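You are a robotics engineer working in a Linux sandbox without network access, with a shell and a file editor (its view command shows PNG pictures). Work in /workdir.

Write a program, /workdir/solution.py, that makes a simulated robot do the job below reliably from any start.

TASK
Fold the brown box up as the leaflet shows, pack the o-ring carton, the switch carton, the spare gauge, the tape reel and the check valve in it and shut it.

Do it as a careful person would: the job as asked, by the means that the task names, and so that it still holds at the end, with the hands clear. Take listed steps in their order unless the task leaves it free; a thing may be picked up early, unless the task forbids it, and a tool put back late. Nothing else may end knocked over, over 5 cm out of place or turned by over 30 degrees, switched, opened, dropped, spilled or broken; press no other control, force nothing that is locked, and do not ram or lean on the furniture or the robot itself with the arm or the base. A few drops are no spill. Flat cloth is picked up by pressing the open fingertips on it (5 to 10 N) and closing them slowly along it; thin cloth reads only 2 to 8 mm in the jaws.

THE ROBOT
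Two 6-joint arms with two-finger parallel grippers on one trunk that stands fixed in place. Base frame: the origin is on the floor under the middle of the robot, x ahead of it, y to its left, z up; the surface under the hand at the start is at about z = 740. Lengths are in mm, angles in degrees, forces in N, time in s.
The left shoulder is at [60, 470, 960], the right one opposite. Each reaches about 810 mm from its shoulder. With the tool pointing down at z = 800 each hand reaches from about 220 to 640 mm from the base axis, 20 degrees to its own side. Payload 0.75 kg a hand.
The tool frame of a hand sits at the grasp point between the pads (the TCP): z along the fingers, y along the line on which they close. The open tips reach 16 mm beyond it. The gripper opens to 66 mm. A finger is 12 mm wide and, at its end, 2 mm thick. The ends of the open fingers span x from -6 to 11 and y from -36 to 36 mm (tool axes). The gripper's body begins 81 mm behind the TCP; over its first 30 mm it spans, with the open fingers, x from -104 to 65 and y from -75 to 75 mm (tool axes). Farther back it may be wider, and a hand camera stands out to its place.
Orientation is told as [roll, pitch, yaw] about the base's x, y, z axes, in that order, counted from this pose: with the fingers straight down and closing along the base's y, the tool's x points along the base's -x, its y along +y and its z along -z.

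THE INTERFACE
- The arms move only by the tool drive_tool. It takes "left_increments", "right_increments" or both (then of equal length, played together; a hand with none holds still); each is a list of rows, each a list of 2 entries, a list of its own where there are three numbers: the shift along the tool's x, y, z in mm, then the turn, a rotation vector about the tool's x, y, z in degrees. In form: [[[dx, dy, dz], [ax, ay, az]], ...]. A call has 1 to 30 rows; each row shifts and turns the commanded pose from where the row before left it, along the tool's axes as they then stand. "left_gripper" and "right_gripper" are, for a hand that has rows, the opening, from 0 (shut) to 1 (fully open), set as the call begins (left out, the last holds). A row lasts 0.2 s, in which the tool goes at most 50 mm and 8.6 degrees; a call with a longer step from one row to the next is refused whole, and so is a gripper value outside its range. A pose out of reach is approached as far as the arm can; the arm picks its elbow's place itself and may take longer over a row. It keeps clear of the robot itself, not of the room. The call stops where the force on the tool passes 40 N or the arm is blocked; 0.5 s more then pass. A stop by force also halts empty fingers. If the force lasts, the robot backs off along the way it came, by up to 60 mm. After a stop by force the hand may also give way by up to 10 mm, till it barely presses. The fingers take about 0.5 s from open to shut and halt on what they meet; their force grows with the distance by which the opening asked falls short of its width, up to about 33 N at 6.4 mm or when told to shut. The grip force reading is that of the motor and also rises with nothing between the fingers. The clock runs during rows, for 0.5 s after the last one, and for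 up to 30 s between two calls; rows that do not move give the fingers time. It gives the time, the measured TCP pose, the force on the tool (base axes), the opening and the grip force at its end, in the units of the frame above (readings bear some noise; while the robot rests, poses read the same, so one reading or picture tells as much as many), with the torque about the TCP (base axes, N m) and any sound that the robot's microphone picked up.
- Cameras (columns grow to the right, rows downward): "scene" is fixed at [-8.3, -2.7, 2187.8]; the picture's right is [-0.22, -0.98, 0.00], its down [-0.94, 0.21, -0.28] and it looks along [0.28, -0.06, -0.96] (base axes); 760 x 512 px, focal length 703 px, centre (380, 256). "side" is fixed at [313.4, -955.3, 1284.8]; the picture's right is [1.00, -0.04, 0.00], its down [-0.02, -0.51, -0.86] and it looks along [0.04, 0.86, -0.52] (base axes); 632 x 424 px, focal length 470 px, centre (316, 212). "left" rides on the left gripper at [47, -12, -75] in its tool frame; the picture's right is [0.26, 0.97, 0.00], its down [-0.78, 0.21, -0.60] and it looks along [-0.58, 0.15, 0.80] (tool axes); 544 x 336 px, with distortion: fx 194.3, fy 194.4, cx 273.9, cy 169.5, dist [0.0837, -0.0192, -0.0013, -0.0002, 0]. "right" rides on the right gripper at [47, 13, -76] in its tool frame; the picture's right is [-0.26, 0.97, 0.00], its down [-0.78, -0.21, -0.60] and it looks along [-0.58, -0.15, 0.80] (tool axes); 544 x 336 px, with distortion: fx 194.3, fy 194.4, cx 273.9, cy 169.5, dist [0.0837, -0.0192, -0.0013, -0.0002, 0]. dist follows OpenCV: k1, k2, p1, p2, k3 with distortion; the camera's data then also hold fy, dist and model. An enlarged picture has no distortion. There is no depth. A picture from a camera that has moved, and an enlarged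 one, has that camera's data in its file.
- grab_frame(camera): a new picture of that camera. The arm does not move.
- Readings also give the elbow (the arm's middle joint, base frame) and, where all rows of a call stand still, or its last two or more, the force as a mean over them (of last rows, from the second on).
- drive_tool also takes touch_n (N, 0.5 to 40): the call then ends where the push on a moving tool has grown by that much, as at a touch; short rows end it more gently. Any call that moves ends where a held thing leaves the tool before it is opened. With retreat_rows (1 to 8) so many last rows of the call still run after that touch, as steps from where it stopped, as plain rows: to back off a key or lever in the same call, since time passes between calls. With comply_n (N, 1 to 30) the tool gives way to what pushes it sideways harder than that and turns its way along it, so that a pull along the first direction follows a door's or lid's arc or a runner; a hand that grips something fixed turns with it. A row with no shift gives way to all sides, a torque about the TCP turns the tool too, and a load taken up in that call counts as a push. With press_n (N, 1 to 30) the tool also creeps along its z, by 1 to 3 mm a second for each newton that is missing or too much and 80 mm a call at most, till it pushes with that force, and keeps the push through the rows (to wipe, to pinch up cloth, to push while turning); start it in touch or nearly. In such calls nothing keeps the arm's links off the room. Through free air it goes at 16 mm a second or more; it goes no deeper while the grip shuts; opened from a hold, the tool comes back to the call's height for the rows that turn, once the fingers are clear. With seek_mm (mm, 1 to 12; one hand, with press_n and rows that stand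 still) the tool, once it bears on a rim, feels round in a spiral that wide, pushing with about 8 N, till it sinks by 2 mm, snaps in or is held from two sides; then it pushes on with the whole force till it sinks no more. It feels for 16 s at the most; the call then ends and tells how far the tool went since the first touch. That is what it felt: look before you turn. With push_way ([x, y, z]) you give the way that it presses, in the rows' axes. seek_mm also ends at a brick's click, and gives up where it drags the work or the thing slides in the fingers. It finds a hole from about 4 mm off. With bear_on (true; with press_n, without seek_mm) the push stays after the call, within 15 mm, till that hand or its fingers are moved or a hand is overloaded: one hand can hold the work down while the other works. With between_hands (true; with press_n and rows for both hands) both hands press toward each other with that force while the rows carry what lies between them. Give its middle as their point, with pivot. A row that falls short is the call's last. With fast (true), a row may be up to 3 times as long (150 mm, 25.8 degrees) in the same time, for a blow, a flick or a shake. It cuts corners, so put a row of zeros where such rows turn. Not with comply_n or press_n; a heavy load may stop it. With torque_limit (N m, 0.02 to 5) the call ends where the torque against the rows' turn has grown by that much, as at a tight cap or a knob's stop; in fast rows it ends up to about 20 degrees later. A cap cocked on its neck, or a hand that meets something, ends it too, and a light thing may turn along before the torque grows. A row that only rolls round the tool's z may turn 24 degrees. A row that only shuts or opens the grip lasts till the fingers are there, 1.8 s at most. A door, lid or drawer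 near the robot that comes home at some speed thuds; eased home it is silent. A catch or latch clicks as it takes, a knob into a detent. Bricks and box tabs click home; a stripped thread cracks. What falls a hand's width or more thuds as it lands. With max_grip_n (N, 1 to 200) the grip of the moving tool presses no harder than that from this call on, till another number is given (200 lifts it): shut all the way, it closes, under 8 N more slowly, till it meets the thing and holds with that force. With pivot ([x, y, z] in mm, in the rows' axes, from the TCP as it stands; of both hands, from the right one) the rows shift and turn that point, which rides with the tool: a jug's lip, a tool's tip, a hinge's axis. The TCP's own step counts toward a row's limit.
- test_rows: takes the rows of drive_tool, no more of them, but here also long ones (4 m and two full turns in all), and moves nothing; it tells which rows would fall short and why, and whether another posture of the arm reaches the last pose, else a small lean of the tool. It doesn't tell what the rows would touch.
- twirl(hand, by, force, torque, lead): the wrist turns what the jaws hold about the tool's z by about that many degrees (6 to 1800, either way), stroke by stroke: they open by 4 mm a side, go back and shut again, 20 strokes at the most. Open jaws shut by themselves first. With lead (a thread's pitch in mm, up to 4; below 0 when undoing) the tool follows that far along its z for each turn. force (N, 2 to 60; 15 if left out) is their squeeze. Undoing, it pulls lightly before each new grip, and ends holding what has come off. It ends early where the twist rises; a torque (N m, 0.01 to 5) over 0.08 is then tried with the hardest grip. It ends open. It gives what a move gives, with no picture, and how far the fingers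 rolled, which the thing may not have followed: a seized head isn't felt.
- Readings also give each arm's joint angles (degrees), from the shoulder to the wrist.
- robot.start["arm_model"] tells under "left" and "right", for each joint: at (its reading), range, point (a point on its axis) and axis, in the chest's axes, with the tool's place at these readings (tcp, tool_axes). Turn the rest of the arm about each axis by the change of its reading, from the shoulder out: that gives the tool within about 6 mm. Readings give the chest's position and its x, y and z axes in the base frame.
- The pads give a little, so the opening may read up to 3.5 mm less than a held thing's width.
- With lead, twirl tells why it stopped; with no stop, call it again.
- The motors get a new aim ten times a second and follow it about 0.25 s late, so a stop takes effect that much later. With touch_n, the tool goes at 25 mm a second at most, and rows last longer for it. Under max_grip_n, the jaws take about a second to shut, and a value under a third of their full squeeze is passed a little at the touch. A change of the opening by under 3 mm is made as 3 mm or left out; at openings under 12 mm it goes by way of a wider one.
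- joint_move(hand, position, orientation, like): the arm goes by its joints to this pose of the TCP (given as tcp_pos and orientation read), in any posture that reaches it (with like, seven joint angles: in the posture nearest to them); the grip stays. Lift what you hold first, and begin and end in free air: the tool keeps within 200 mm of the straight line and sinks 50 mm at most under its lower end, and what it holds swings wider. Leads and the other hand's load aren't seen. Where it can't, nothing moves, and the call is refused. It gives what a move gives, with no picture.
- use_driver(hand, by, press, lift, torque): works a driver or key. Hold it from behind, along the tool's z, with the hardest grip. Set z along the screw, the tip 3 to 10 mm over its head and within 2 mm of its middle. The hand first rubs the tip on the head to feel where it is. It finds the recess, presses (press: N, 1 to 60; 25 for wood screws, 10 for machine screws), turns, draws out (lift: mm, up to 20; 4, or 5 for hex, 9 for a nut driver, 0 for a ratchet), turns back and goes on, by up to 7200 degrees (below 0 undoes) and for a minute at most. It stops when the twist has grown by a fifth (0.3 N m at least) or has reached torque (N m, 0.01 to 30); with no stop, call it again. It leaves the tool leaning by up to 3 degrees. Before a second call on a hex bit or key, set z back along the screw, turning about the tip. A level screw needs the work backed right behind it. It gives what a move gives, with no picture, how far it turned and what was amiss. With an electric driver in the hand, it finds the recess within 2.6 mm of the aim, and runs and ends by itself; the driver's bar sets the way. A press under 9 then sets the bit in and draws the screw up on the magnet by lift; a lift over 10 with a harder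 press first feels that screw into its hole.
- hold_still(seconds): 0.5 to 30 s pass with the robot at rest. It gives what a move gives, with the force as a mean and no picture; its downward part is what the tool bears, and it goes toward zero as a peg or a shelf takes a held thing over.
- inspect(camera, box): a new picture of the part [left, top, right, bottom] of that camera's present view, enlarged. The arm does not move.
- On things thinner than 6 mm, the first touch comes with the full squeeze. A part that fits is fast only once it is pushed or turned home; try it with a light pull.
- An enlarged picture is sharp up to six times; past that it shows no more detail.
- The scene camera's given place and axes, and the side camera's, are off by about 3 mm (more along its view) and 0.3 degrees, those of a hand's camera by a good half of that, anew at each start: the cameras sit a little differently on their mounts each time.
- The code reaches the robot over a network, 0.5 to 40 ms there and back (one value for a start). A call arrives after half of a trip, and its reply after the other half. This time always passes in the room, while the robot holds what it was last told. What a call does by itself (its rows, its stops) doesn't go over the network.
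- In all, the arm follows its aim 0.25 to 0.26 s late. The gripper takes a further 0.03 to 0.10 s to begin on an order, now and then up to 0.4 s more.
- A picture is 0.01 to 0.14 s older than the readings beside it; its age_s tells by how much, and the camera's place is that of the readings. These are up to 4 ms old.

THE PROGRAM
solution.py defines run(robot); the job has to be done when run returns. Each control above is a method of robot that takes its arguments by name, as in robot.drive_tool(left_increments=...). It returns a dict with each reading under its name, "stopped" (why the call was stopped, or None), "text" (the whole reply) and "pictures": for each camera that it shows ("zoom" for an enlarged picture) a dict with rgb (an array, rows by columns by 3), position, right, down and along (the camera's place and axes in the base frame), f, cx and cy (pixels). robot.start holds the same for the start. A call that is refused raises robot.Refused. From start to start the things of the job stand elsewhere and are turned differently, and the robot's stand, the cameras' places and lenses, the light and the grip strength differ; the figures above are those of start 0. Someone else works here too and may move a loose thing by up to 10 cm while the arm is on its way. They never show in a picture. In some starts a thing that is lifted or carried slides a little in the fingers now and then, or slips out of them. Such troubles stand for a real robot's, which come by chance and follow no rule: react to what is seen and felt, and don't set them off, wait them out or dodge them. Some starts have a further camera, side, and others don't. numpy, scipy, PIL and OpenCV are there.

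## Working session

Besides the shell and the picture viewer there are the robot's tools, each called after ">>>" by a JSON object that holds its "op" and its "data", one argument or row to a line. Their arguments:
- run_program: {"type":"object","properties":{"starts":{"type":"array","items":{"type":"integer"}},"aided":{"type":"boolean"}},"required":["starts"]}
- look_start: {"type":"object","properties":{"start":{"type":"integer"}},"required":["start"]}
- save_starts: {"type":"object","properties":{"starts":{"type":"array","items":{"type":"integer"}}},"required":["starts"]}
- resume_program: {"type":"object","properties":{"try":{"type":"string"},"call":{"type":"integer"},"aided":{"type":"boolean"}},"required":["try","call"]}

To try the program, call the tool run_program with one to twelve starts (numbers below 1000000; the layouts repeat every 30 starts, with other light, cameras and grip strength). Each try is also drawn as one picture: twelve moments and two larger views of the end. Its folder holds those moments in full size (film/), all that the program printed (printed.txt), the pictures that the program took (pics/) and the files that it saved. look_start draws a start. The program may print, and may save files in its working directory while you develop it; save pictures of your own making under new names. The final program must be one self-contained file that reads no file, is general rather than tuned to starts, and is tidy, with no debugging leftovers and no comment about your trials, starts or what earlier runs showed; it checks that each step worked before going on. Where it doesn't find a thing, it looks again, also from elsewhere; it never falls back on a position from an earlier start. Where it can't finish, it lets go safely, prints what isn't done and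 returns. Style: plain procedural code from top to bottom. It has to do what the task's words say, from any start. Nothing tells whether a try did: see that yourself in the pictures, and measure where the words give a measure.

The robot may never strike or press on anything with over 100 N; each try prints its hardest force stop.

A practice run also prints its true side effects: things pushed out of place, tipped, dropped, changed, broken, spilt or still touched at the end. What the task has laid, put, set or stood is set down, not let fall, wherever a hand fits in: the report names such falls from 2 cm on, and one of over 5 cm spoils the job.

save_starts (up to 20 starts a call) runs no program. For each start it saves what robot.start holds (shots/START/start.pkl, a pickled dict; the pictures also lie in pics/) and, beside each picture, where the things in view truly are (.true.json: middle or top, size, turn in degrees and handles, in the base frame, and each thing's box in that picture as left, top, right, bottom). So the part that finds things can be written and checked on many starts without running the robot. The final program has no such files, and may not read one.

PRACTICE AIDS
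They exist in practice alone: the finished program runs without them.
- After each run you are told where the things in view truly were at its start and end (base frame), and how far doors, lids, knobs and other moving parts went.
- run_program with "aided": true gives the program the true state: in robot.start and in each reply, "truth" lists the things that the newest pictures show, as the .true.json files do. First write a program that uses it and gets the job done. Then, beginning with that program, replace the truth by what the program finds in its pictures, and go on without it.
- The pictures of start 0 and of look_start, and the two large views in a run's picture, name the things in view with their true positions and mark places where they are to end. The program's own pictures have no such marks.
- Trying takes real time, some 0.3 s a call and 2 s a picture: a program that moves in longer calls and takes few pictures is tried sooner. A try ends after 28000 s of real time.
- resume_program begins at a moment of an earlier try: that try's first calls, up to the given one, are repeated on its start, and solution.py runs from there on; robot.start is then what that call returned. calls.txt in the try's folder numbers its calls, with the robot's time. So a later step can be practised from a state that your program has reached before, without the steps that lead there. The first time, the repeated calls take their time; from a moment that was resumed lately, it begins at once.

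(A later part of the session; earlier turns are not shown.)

View /workdir/v/a.png

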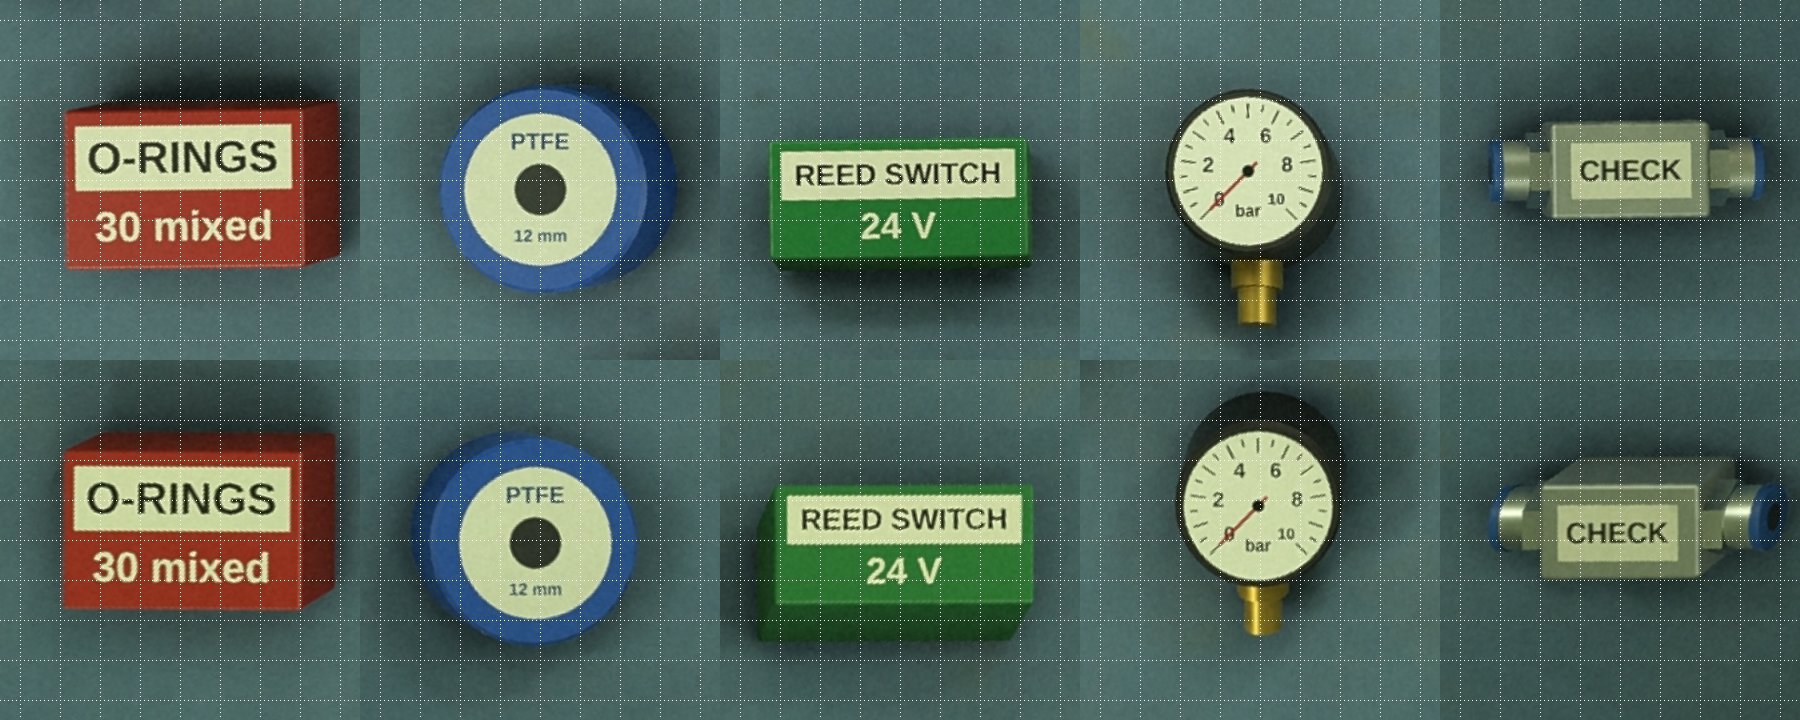

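```bash
cd /workdir; wc -l *.py; cat core.py
```

```text
   231 box.py
   232 core.py
    80 dev.py
    23 geo_fit.py
    33 idfit.py
   121 lib.py
    15 mont.py
   466 ops.py
   282 ops_pinch_old.py
   279 ops_sweep_old.py
    90 plan.py
   221 see.py
    17 solution.py
    16 t1.py
    17 t2.py
    19 t3.py
    27 t4.py
    10 t5.py
    12 t6.py
    16 t7.py
     6 t8.py
    12 t9.py
     5 tools.py
  2230 total
import re
from types import SimpleNamespace

import cv2
import numpy as np
from scipy.optimize import least_squares
from scipy.spatial import ConvexHull
from scipy.spatial.transform import Rotation

HANDS = ("left", "right")
SHOULDER = {"left": np.array([60.0, 470.0, 960.0]), "right": np.array([60.0, -470.0, 960.0])}
SENSE = {"left": -1.0, "right": 1.0}
DOWN = np.diag([-1.0, 1.0, -1.0])
TIP = np.array([2.5, 0.0, 16.0])
UP = np.array([0.0, 0.0, 1.0])
STIFFNESS = np.array([43.0, 265.0, 227.0, 10.4, 37.0, 10.4])
TABLE = 740.0

S = SimpleNamespace()


class Trouble(Exception):
    """A step that cannot be finished."""


def unit(v):
    v = np.asarray(v, float)
    return v / np.linalg.norm(v)


def turn(axis, degrees):
    return cv2.Rodrigues(np.asarray(axis, float) * np.radians(degrees))[0]


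def rot_y(a):
    c, s = np.cos(a), np.sin(a)
    return np.array([[c, 0, s], [0, 1, 0], [-s, 0, c]])


def rot_z(a):
    c, s = np.cos(a), np.sin(a)
    return np.array([[c, -s, 0], [s, c, 0], [0, 0, 1]])


def rotvec(R):
    return Rotation.from_matrix(R).as_rotvec()


def wrap(degrees):
    return (degrees + 180.0) % 360.0 - 180.0


def frame(z, y):
    """Tool axes with the fingers along z, closing as nearly as may be along y."""
    z = unit(z)
    y = np.asarray(y, float)
    y = unit(y - (y @ z) * z)
    return np.column_stack([np.cross(y, z), y, z])


def lean(azimuth, tilt, roll=0.0):
    """Tool axes with the fingers leaning from straight down toward an azimuth."""
    a, t, r = np.radians([azimuth, tilt, roll])
    return rot_z(a) @ rot_y(-t) @ DOWN @ rot_z(r)


def forward(hand, q):
    """Fingertip pose, and the elbow's and wrist's places, at these joint angles."""
    a = np.radians(q)
    waist = rot_z(SENSE[hand] * a[0])
    fore = waist @ rot_y(a[1] + a[2])
    R = fore @ rot_z(SENSE[hand] * a[3]) @ rot_y(a[4]) @ rot_z(SENSE[hand] * a[5])
    elbow = SHOULDER[hand] + waist @ rot_y(a[1]) @ [59.5, 0.0, 300.0]
    wrist = elbow + 300.0 * fore[:, 2]
    return wrist + 200.0 * R[:, 2] + R @ TIP, R, elbow, wrist


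def inverse(hand, p, R):
    """Joint angles for a fingertip pose, elbow up; also the shoulder-to-wrist span."""
    w = p - R @ TIP - 200.0 * R[:, 2] - SHOULDER[hand]
    azimuth, span = np.arctan2(w[1], w[0]), np.linalg.norm(w)
    upper, kink = np.hypot(300.0, 59.5), np.arctan2(59.5, 300.0)
    bend = np.arccos(np.clip((span**2 - upper**2 - 300.0**2) / (600.0 * upper), -1, 1))
    lift = np.arctan2(np.hypot(w[0], w[1]), w[2]) - kink
    lift -= np.arctan2(300.0 * np.sin(bend), upper + 300.0 * np.cos(bend))
    M = (rot_z(azimuth) @ rot_y(lift + bend + kink)).T @ R
    s = SENSE[hand]
    q = [s * azimuth, lift, bend + kink, s * np.arctan2(M[1, 2], M[0, 2]),
         np.arccos(np.clip(M[2, 2], -1, 1)), s * np.arctan2(M[2, 1], -M[2, 0])]
    return np.degrees(q), span


def sag_and_play(q):
    """How far each joint rests from its aim under gravity, and its friction's dead band."""
    a = np.radians(q)
    fore = np.sin(a[1] + a[2])
    hand = fore * np.cos(a[4]) + np.cos(a[1] + a[2]) * np.sin(a[4]) * np.cos(a[3])
    lift = 0.87 * np.sin(a[1]) + 0.95 * fore + 0.15 * hand - 0.12
    sag = np.array([0, lift, 0.37 * fore + 0.16 * hand + 0.25, 0, 0, 0])
    return sag, np.array([0.24, 0.25 + 0.38 * lift, 0.4, 0.09, 0.06, 0.28])


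def give(hand, q, force):
    """The joints' deflection (degrees) at which the fingertip pushes with this force."""
    p = forward(hand, q)[0]
    levers = np.array([forward(hand, q + 0.01 * e)[0] - p for e in np.eye(6)])
    return np.degrees(levers @ force / np.radians(0.01) / 1000.0 / STIFFNESS)


def read_joints(hand):
    R = Rotation.from_euler("xyz", S.reply[hand + "_orientation"], degrees=True).as_matrix() @ DOWN
    return inverse(hand, np.array(S.reply[hand + "_tcp_pos"]) + R @ TIP, R)[0]


def true_pose(hand, q):
    return forward(hand, q + S.offset[hand])[:2]


def joints_for(hand, p, R):
    return inverse(hand, p, R)[0] - S.offset[hand]


def where(hand):
    """Where the fingertips are now."""
    return true_pose(hand, read_joints(hand))


def take_over(hand):
    """Start steering a hand from where it is, by giving it a command that is known exactly."""
    q = read_joints(hand)
    p, R = forward(hand, q - sag_and_play(q)[0])[:2]
    S.reply = S.robot.joint_move(hand=hand, position=(p - R @ TIP).tolist(),
                                 orientation=Rotation.from_matrix(R @ DOWN).as_euler("xyz", degrees=True).tolist())
    heard(S.reply)
    q = read_joints(hand)
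    S.arm[hand] = SimpleNamespace(command=(p, R), wish=q, way=np.zeros(6), trim=np.zeros(6),
                                  goal=(*true_pose(hand, q), np.zeros(3)))


def begin(robot):
    S.robot, S.reply, S.arm, S.clicks = robot, robot.start, {}, 0
    S.offset = {hand: np.zeros(6) for hand in HANDS}
    for hand in HANDS:
        take_over(hand)


def line(start, end, pace):
    """Steps (place, axes, push), one for each row, on the straight way between two steps."""
    spin = rotvec(end[1] @ start[1].T)
    n = int(np.ceil(max(1, np.linalg.norm(end[0] - start[0]) / pace,
                        np.linalg.norm(end[2] - start[2]) / 2.5,
                        np.degrees(np.linalg.norm(spin)) / min(6.0, 0.6 * pace + 1.0))))
    return [(start[0] + (end[0] - start[0]) * k / n, cv2.Rodrigues(spin * k / n)[0] @ start[1],
             start[2] + (end[2] - start[2]) * k / n) for k in range(1, n + 1)]


def route(hand, points, pace=25.0):
    """Steps from the hand's goal through points: (place, axes, push); None keeps what was."""
    steps = [S.arm[hand].goal]
    for point in points:
        point = (point + (None, None))[:3] if isinstance(point, tuple) else (point, None, None)
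        end = tuple(old if new is None else np.asarray(new, float) for old, new in zip(steps[-1], point))
        steps += line(steps[-1], end, pace)
    return steps[1:]


def row_for(hand, step):
    """The row that brings the hand to its next step, allowing for sag and friction."""
    arm = S.arm[hand]
    q = joints_for(hand, step[0], step[1])
    wish = q + give(hand, q, step[2]) if step[2].any() else q
    arm.way = np.clip(arm.way + (wish - arm.wish) / 0.05, -1, 1)
    sag, play = sag_and_play(q)
    p, R = forward(hand, wish - sag + play * arm.way + arm.trim)[:2]
    p0, R0 = arm.command
    arm.command, arm.wish, arm.goal = (p, R), wish, step
    return [(R0.T @ (p - R @ TIP - p0 + R0 @ TIP)).tolist(), np.degrees(rotvec(R0.T @ R)).tolist()]


def drive(paths, grips=None, wait=2, **options):
    """Play steps for one hand or both; grips are openings in mm."""
    count, losses = max(len(path) for path in paths.values()) + wait, 0
    paths = {hand: path or [S.arm[hand].goal] for hand, path in paths.items()}
    while count > 0:
        paths = {hand: path + path[-1:] * (count - len(path)) for hand, path in paths.items()}
        goals = {hand: [S.arm[hand].goal] for hand in HANDS}
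        call = {hand + "_increments": [row_for(hand, step) for step in path[:30]] for hand, path in paths.items()}
        call.update({hand + "_gripper": opening / 66.0 for hand, opening in (grips or {}).items()})
        S.reply = S.robot.drive_tool(**call, **options)
        heard(S.reply)
        S.clicks += S.reply["text"].count("click")
        stopped = S.reply["stopped"] or ("a pose is out of reach" if "out of reach" in S.reply["text"] else "")
        if not stopped:
            paths, count = {hand: path[30:] for hand, path in paths.items()}, count - 30
            continue
        for hand in HANDS:
            take_over(hand)
        losses += 1
        if "left the tool" not in stopped or losses > 4:
            raise Trouble(stopped)
        row = min(int(re.search(r"\d+", stopped).group()), count) - 1
        paths = {**goals, **{hand: path[row:] for hand, path in paths.items()}}
        paths = {hand: line(S.arm[hand].goal, path[0], 25.0) + path[1:] for hand, path in paths.items()}
        count = max(len(path) for path in paths.values()) + 1


def heard(reply):
    pass


def move(hand, *points, pace=25.0, grip=None, wait=2, **options):
    drive({hand: route(hand, points, pace)}, None if grip is None else {hand: grip}, wait, **options)


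def swing(hand, pose, pace=5.0):
    """Poses on the way that the joints take to a pose."""
    a, b = joints_for(hand, *S.arm[hand].goal[:2]), joints_for(hand, *pose)
    n = int(np.ceil(max(1, np.max(np.abs(b - a) / np.array([0.6, 0.6, 0.8, 1, 0.8, 1])) / pace)))
    poses = [true_pose(hand, a + (b - a) * k / n) for k in range(1, n)] + [pose]
    return route(hand, poses, 36.0)


def settle(hand, within=0.8, tries=2):
    """In free air, take up what the hand still lacks of its goal."""
    arm = S.arm[hand]
    for _ in range(tries):
        if np.linalg.norm(where(hand)[0] - arm.goal[0]) < within:
            return
        q = read_joints(hand)
        arm.trim += np.clip(arm.wish - q, -1.5, 1.5)
        arm.wish = q
        drive({hand: [arm.goal]})
```

```bash
cd /workdir; cat box.py plan.py
```

```text
# The blank in its own axes (y toward the lid): parent, a point on the crease, way outward, outline.
def mirrored(outline):
    return [(-x, y) for x, y in outline][::-1]


SIDE = [(101.5, -83.2), (154.4, -83.2), (154.4, 83.2), (101.5, 83.2)]
EAR = [(104.8, 83.3), (152.6, 83.3), (152.6, 122.6), (142.6, 143.1), (104.8, 143.1)]
FRONT_EAR = [(x, -y) for x, y in EAR][::-1]
WING = [(97, 146), (105, 147.4), (114.9, 153.7), (124, 164), (133, 178), (141.7, 195.4), (141.3, 278.5), (97, 295.8)]
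PANELS = {
    "base": (None, (0, 0), (0, 1), [(-101.5, -86.5), (101.5, -86.5), (101.5, 86.5), (-101.5, 86.5)]),
    "side+": ("base", (101.5, 0), (1, 0), SIDE),
    "side-": ("base", (-101.5, 0), (-1, 0), mirrored(SIDE)),
    "front ear+": ("side+", (0, -83.25), (0, -1), FRONT_EAR),
    "front ear-": ("side-", (0, -83.25), (0, -1), mirrored(FRONT_EAR)),
    "back ear+": ("side+", (0, 83.25), (0, 1), EAR),
    "back ear-": ("side-", (0, 83.25), (0, 1), mirrored(EAR)),
    "front": ("base", (0, -86.5), (0, -1), [(-103, -139.5), (103, -139.5), (103, -86.5), (-103, -86.5)]),
    "rim": ("front", (0, -139.5), (0, -1), [(-99, -146.3), (99, -146.3), (99, -139.5), (-99, -139.5)]),
    "inner": ("rim", (0, -146.3), (0, -1), [(-96, -197.5), (96, -197.5), (99, -146.3), (-99, -146.3)]),
    "back": ("base", (0, 86.5), (0, 1), [(-101.2, 86.5), (101.2, 86.5), (101.2, 139.6), (-101.2, 139.6)]),
    "lid": ("back", (0, 139.6), (0, 1), [(-97.3, 139.6), (97.3, 139.6), (97.3, 302.5), (-97.3, 302.5)]),
    "wing+": ("lid", (97, 0), (1, 0), WING),
    "wing-": ("lid", (-97, 0), (-1, 0), mirrored(WING)),
    "flap": ("lid", (0, 302.5), (0, 1), [(-92, 302.5), (92, 302.5), (80, 347), (-80, 347)]),
}
POSE = ["x", "y", "yaw"]


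def within(name, points, margin=0.0):
    """Which of these points, in the blank's axes, lie on a panel."""
    a = np.array(PANELS[name][3], float)
    along = np.roll(a, -1, 0) - a
    out = np.column_stack([along[:, 1], -along[:, 0]]) / np.linalg.norm(along, axis=1)[:, None]
    return (points[:, :2] @ out.T - (a * out).sum(1) <= margin).all(1)


def cut_edges(name):
    """Points every few mm along the cut edges of a panel, each with its outward direction."""
    corners, rows = np.array(PANELS[name][3], float), []
    for a, b in zip(corners, np.roll(corners, -1, 0)):
        n, along = max(1, int(np.linalg.norm(b - a) / 4)), unit(b - a)
        rows += [[*(a + (b - a) * (k + 0.5) / n), 0, along[1], -along[0], 0] for k in range(n)]
    rows = np.array(rows)
    keep = ~np.any([within(other, rows[:, :3] + rows[:, 3:]) for other in PANELS], 0)
    if name == "inner":
        rows[(rows[:, 1] < -197) & (abs(abs(rows[:, 0]) - 55.5) < 16), 1] -= 3.0
    return rows[keep]


EDGES = {name: cut_edges(name) for name in PANELS}


def flat_box(x, y, yaw):
    return {**dict.fromkeys(list(PANELS)[1:], 0.0), "x": x, "y": y, "yaw": yaw}


def placed(box):
    """Rotation and shift that take each panel from the blank's axes to where it is."""
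    poses = {"base": (rot_z(np.radians(box["yaw"])), np.array([box["x"], box["y"], TABLE + 1.5]))}
    for name, (parent, point, (dx, dy), _) in list(PANELS.items())[1:]:
        R, t = poses[parent]
        bent, point = R @ turn((dy, -dx, 0), box[name]), np.array([*point, 0.0])
        poses[name] = (bent, t + R @ point - bent @ point)
    return poses


def hand_hulls(p, R, opening):
    """Corner points of the convex parts of a hand."""
    def block(*rings):
        return p + np.array([(x, y, z) for xs, ys, z in rings for x in xs for y in ys], float) @ R.T
    w = opening / 2
    fingers = [block(((-6, 6), (s * w, s * (w + 2)), 0), ((-21, 25), (s * (w + 3), s * (w + 24)), -55),
                     ((-25, 30), (s * (w + 4), s * (w + 24)), -88)) for s in (1, -1)]
    return fingers + [block(((-15, 35), (-75, 75), -88), ((-15, 35), (-75, 75), -117)),
                      block(((-104, 40), (-27, 27), -117), ((-104, 40), (-27, 27), -160)),
                      block(((45, 65), (-25, 25), -83), ((20, 65), (-25, 25), -117)),
                      block(((-35, 35), (-35, 35), -117), ((-35, 35), (-35, 35), -216))]


def other(hand):
    return HANDS[hand == "left"]


def arm_hulls(hand, pose=None, width=None):
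    """Corner points of the convex parts of a hand and its arm, where they are or would be."""
    p, R = pose or where(hand)
    _, _, elbow, wrist = forward(hand, inverse(hand, p, R)[0])
    cube = 32 * np.array([(x, y, z) for x in (-1, 1) for y in (-1, 1) for z in (-1, 1)])
    links = [np.vstack([a + cube, b + cube]) for a, b in ((wrist, elbow), (elbow, SHOULDER[hand]))]
    return hand_hulls(p, R, opening(hand) if width is None else width) + links


def box_point(x, y, z=0.0):
    """A place given in the box's axes, z from the table."""
    return rot_z(np.radians(S.box["yaw"])) @ [x, y, z] + [S.box["x"], S.box["y"], TABLE]


def camera_of(picture):
    return np.column_stack([picture[k] for k in ("right", "down", "along")]), np.array(picture["position"], float)


def project(picture, camera, points):
    """Pixel places of points."""
    local = (points - camera[1]) @ camera[0]
    x, y = local[:, :2].T / np.maximum(local[:, 2], 1.0)
    k1, k2, p1, p2 = picture.get("dist", np.zeros(5))[:4]
    r2 = np.minimum(x * x + y * y, 3.2)
    radial = 1 + k1 * r2 + k2 * r2 * r2
    x, y = x * radial + 2 * p1 * x * y + p2 * (r2 + 2 * x * x), y * radial + p1 * (r2 + 2 * y * y) + 2 * p2 * x * y
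    return np.column_stack([picture["cx"] + picture["f"] * x, picture["cy"] + picture.get("fy", picture["f"]) * y])


def cardness(rgb):
    """High on the card's faces, near zero on the table and on cut edges."""
    red, green, blue = cv2.split(cv2.GaussianBlur(rgb.astype(np.float32), (0, 0), 0.6))
    table, card = (blue > 1.15 * red) & (blue > 40), (red > 1.35 * blue) & (red > 50) & (green > 0.65 * red)
    level = red - (np.median(red[table] / blue[table]) if table.sum() > 200 else 0.6) * blue
    return level / (np.median(level[card]) if card.sum() > 200 else 100.0)


def first_hit(poses, eye, points, skip=None):
    """At what fraction of the way from the eye to each point a panel is met (inf for none)."""
    best = np.full(len(points), np.inf)
    for name, (R, t) in poses.items():
        if name != skip:
            origin, rays = (eye - t) @ R, (points - eye) @ R
            for face in (1.5, -1.5):
                k = (face - origin[2]) / np.where(abs(rays[:, 2]) < 1e-6, 1e-6, rays[:, 2])
                best = np.where((k > 0) & within(name, origin + k[:, None] * rays), np.minimum(best, k), best)
    return best


def edge_near(image, pixels, normal, reach):
    """Where the image falls most steeply along each normal, and whether that is a clear edge."""
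    width = max(1.0, reach / 4)
    steps, n = np.arange(-reach - width, reach + width + 0.1, 0.5), int(2 * width)
    grid = (pixels[:, None] + steps[:, None] * normal[:, None]).astype(np.float32)
    total = cv2.remap(image, grid, None, cv2.INTER_LINEAR, borderValue=np.nan)
    blind = np.cumsum(np.isnan(total), 1)
    total = np.cumsum(np.clip(np.nan_to_num(total), -0.2, 1.3), 1)
    step = (2 * total[:, n:-n] - total[:, :-2 * n] - total[:, 2 * n:]) / n
    step[blind[:, 2 * n:] > blind[:, :-2 * n]] = 0
    offsets = steps[n:-n] + 0.25
    k = np.clip(np.argmax(step * (1 - 0.3 * (offsets / reach) ** 2), 1), 1, len(offsets) - 2)
    before, peak, after = (step[np.arange(len(k)), k + d] for d in (-1, 0, 1))
    shift = offsets[k] + 0.25 * (before - after) / np.minimum(before - 2 * peak + after, -1e-6)
    good = (peak > 0.2) & (peak >= np.maximum(before, after)) & (np.minimum(before, after) > 0)
    return pixels + shift[:, None] * normal, good


def normals(picture, camera, points, along):
    """Pixel places of points on edges, and the unit normals of the edges there."""
    pixels = project(picture, camera, points)
    tangent = project(picture, camera, points + along) - pixels
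    return pixels, tangent[:, ::-1] * [1, -1] / (np.linalg.norm(tangent, axis=1)[:, None] + 1e-9)


def find_edges(view, camera, poses, reach, names=tuple(PANELS)[1:]):
    """Look for the box's cut edges near where they should be: (panel, points, pixels, normals)."""
    found, eye, width = [], camera[1], max(1.0, reach / 4)
    for name in names:
        R, t = poses[name]
        facing = np.sign((eye - t) @ R[:, 2])
        local = EDGES[name][:, :3] + 1.5 * facing * UP
        points, out = local @ R.T + t, EDGES[name][:, 3:] @ R.T
        pixels, normal = normals(view.picture, camera, points, np.cross(R[:, 2], out))
        scale = ((project(view.picture, camera, points + out) - pixels) * normal).sum(1)
        normal, scale = normal * np.sign(scale)[:, None], abs(scale) + 1e-6
        cut = ((project(view.picture, camera, points - 3 * facing * R[:, 2]) - pixels) * normal).sum(1)
        clear = np.isinf(first_hit(poses, eye, points + out * (2 * width / scale)[:, None], name))
        good = (clear | (cut > 1.5 * width)) & (first_hit(poses, eye, points, name) > 0.99)
        good &= (25 * scale > 2 * width) & ((points - eye) @ camera[0][:, 2] > 20)
        if good.any():
            pixels, seen = edge_near(view.card, pixels[good], normal[good], reach)
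            found.append((name, local[good][seen], pixels[seen], normal[good][seen]))
    return found


def fit(views, model, spread, reaches):
    """Adjust numbers, each of a known spread about zero, till the box's edges lie on those in the views.

    The model gives, for these numbers, the box and each view's camera. Also returned: the numbers'
    remaining spread, and for each panel how many edge points agree.
    """
    def misses(numbers, edges):
        box, cameras = model(numbers)
        poses = placed(box)
        return np.concatenate([np.zeros(0)] + [
            ((project(view.picture, camera, local @ poses[name][0].T + poses[name][1]) - pixels) * normal).sum(1)
            for view, camera, found in zip(views, cameras, edges) for name, local, pixels, normal in found])
    numbers, spread = np.zeros(len(spread)), np.array(spread, float)
    for reach in reaches:
        box, cameras = model(numbers)
        edges = [find_edges(view, camera, placed(box), reach) for view, camera in zip(views, cameras)]
        miss = misses(numbers, edges)
        slopes = np.array([misses(numbers + 0.01 * e * spread, edges) - miss for e in np.eye(len(spread))]).T / 0.01
        change, noise = np.zeros(len(spread)), max(0.6, reach / 6)
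        for soft in (6, 4, 3, 2, 1.5, 1, 1):
            weight = 0.3 / noise**2 / (1 + ((miss + slopes @ change) / (soft * noise)) ** 2) ** 2
            normal = slopes.T @ (slopes * weight[:, None]) + np.eye(len(spread))
            change = np.linalg.solve(normal, -slopes.T @ (miss * weight) - numbers / spread)
        numbers += change * spread
    names = np.array([name for found in edges for name, local, _, _ in found for _ in local])
    agree = abs(miss + slopes @ change) < 1.0
    return numbers, spread * np.sqrt(np.diag(np.linalg.inv(normal))), {n: int(agree[names == n].sum()) for n in PANELS}


def view_of(picture, camera, hulls):
    """A picture made ready for fitting, blind where the robot's parts stand before the lens."""
    card = cardness(picture["rgb"])
    blind = np.zeros(card.shape, np.uint8)
    for corners in hulls:
        k = np.linspace(0, 1, 6)[:, None, None, None]
        points = (k * corners[:, None] + (1 - k) * corners[None]).reshape(-1, 3)
        points = points[(points - camera[1]) @ camera[0][:, 2] > 15]
        if len(points) > 2:
            pixels = np.clip(project(picture, camera, points), -3000, 4000)
            cv2.fillConvexPoly(blind, cv2.convexHull(pixels.astype(np.int32)), 1)
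    dark = picture["rgb"].max(2) < 0.55 * np.percentile(picture["rgb"].max(2), 75)
    card[cv2.dilate(cv2.dilate(blind, np.ones((11, 11))) & dark, np.ones((5, 5))) > 0] = np.nan
    red, green, blue = cv2.split(cv2.GaussianBlur(picture["rgb"].astype(np.float32), (0, 0), 1.0))
    brown = ((red > 1.4 * blue) & (green > 0.65 * red) & (red > 0.95 * green)).astype(np.float32) - (blue > 1.05 * red)
    return SimpleNamespace(picture=picture, camera=camera, card=card, brown=brown * ~np.isnan(card))


def shifted(camera, numbers):
    """A camera turned about its own place (degrees, base axes) and shifted."""
    return turn(numbers[:3], 1) @ camera[0], camera[1] + numbers[3:6]


def hand_solid(width):
    """The faces of a hand's convex parts, their corners, and points all over them, in tool axes."""
    width = round(width / 11) * 11
    if width not in SOLIDS:
        parts = hand_hulls(np.zeros(3), np.eye(3), width)
        faces = [np.unique(ConvexHull(part).equations.round(3), axis=0) for part in parts]
        grid = np.mgrid[-104:66:14, -75:76:15, -216:1:12].reshape(3, -1).T.astype(float)
        depth = np.min([(grid @ f[:, :3].T + f[:, 3]).max(1) for f in faces], 0)
        SOLIDS[width] = faces, np.vstack(parts), np.vstack(parts + [grid[(depth <= 1) & (depth > -11)]])
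    return SOLIDS[width]


SOLIDS = {}


def room(pose, points):
    """How far a hand (place, axes, opening) is from the nearest of some points."""
    local = (points - pose[0]) @ pose[1]
    local = local[(abs(local - [-20, 0, -108]) < [145, 135, 168]).all(1)]
    if not len(local):
        return 60.0
    return min((local @ f[:, :3].T + f[:, 3]).max(1).min() for f in hand_solid(pose[2])[0])


def hand_points(poses):
    """Points all over a hand as it takes these poses."""
    points = np.vstack([p + hand_solid(width)[2] @ R.T for p, R, width in poses])
    return points[np.unique(np.round(points / 12) @ [1e6, 1e3, 1], return_index=True)[1]]


def panel_grid(name):
    corners = np.array(PANELS[name][3], float)
    grid = np.mgrid[-160:160:12, -200:350:12].reshape(2, -1).T
    rim = [np.linspace(a, b, int(np.linalg.norm(b - a) / 7) + 2) for a, b in zip(corners, np.roll(corners, -1, 0))]
    points = np.vstack(rim + [grid[within(name, grid, -4)]])
    return np.column_stack([points, np.zeros(len(points))])


GRIDS = {name: panel_grid(name) for name in PANELS}


def card_points(box, names=PANELS):
    """Points on those parts of the named panels that stand off the table."""
    poses = placed(box)
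    points = np.vstack([GRIDS[name] @ poses[name][0].T + poses[name][1] for name in names])
    return points[points[:, 2] > TABLE + 10]


def family(name):
    """A panel and all that hang on it."""
    return [name] + [n for child in PANELS if PANELS[child][0] == name for n in family(child)]


def shortfall(value, least, wanted):
    """0 for a margin as wide as wanted, 1 for the least that will do, and steeply more below that."""
    k = max(0.0, (wanted - value) / (wanted - least))
    return k * k if k <= 1 else 10 * k


def strain(hand, poses):
    """How near an arm comes to its limits, to its stand or to the table in a series of poses."""
    solved = [inverse(hand, p, R) for p, R, _ in poses]
    q, span = np.array([s[0] for s in solved]), max(s[1] for s in solved)
    corners = np.vstack([p + (lambda c: c[c[:, 2] < -1])(hand_solid(width)[1]) @ R.T for p, R, width in poses])
    return (shortfall(-span, -594, -555) + shortfall(-q[:, 1].max(), -68, -60)
            + shortfall(q[:, 4].min(), 12, 25) + shortfall(-q[:, 4].max(), -121, -108)
            + shortfall(-abs(q[:, [3, 5]]).max(), -168, -150) + shortfall(-abs(np.diff(q, axis=0)).max(), -70, -25)
            + shortfall(np.maximum(corners[:, 0] - 175, corners[:, 2] - 855).min(), 0, 15)
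            + shortfall(corners[:, 2].min() - TABLE, 5, 15))


def ranked(options, poses_of, obstacles):
    """Options (dislike, hand, ...) with their costs, best first; obstacles are (points, least, wanted)."""
    trials = [(option, poses_of(*option[1:])) for option in options]
    trials = sorted([(option[0] + strain(option[1], poses), option, poses) for option, poses in trials], key=lambda t: t[0])
    results, best = [], np.inf
    for cost, option, poses in trials:
        if cost > best + 1:
            break
        cost += sum(shortfall(min(room(pose, points) for pose in poses), least, wanted) for points, least, wanted in obstacles)
        results.append((cost, option[1:]))
        best = min(best, cost)
    return sorted(results, key=lambda r: r[0])


def around():
    """The things on the table, as an obstacle."""
    return np.vstack([np.zeros((1, 3))] + list(S.things.values())), 4, 20
```

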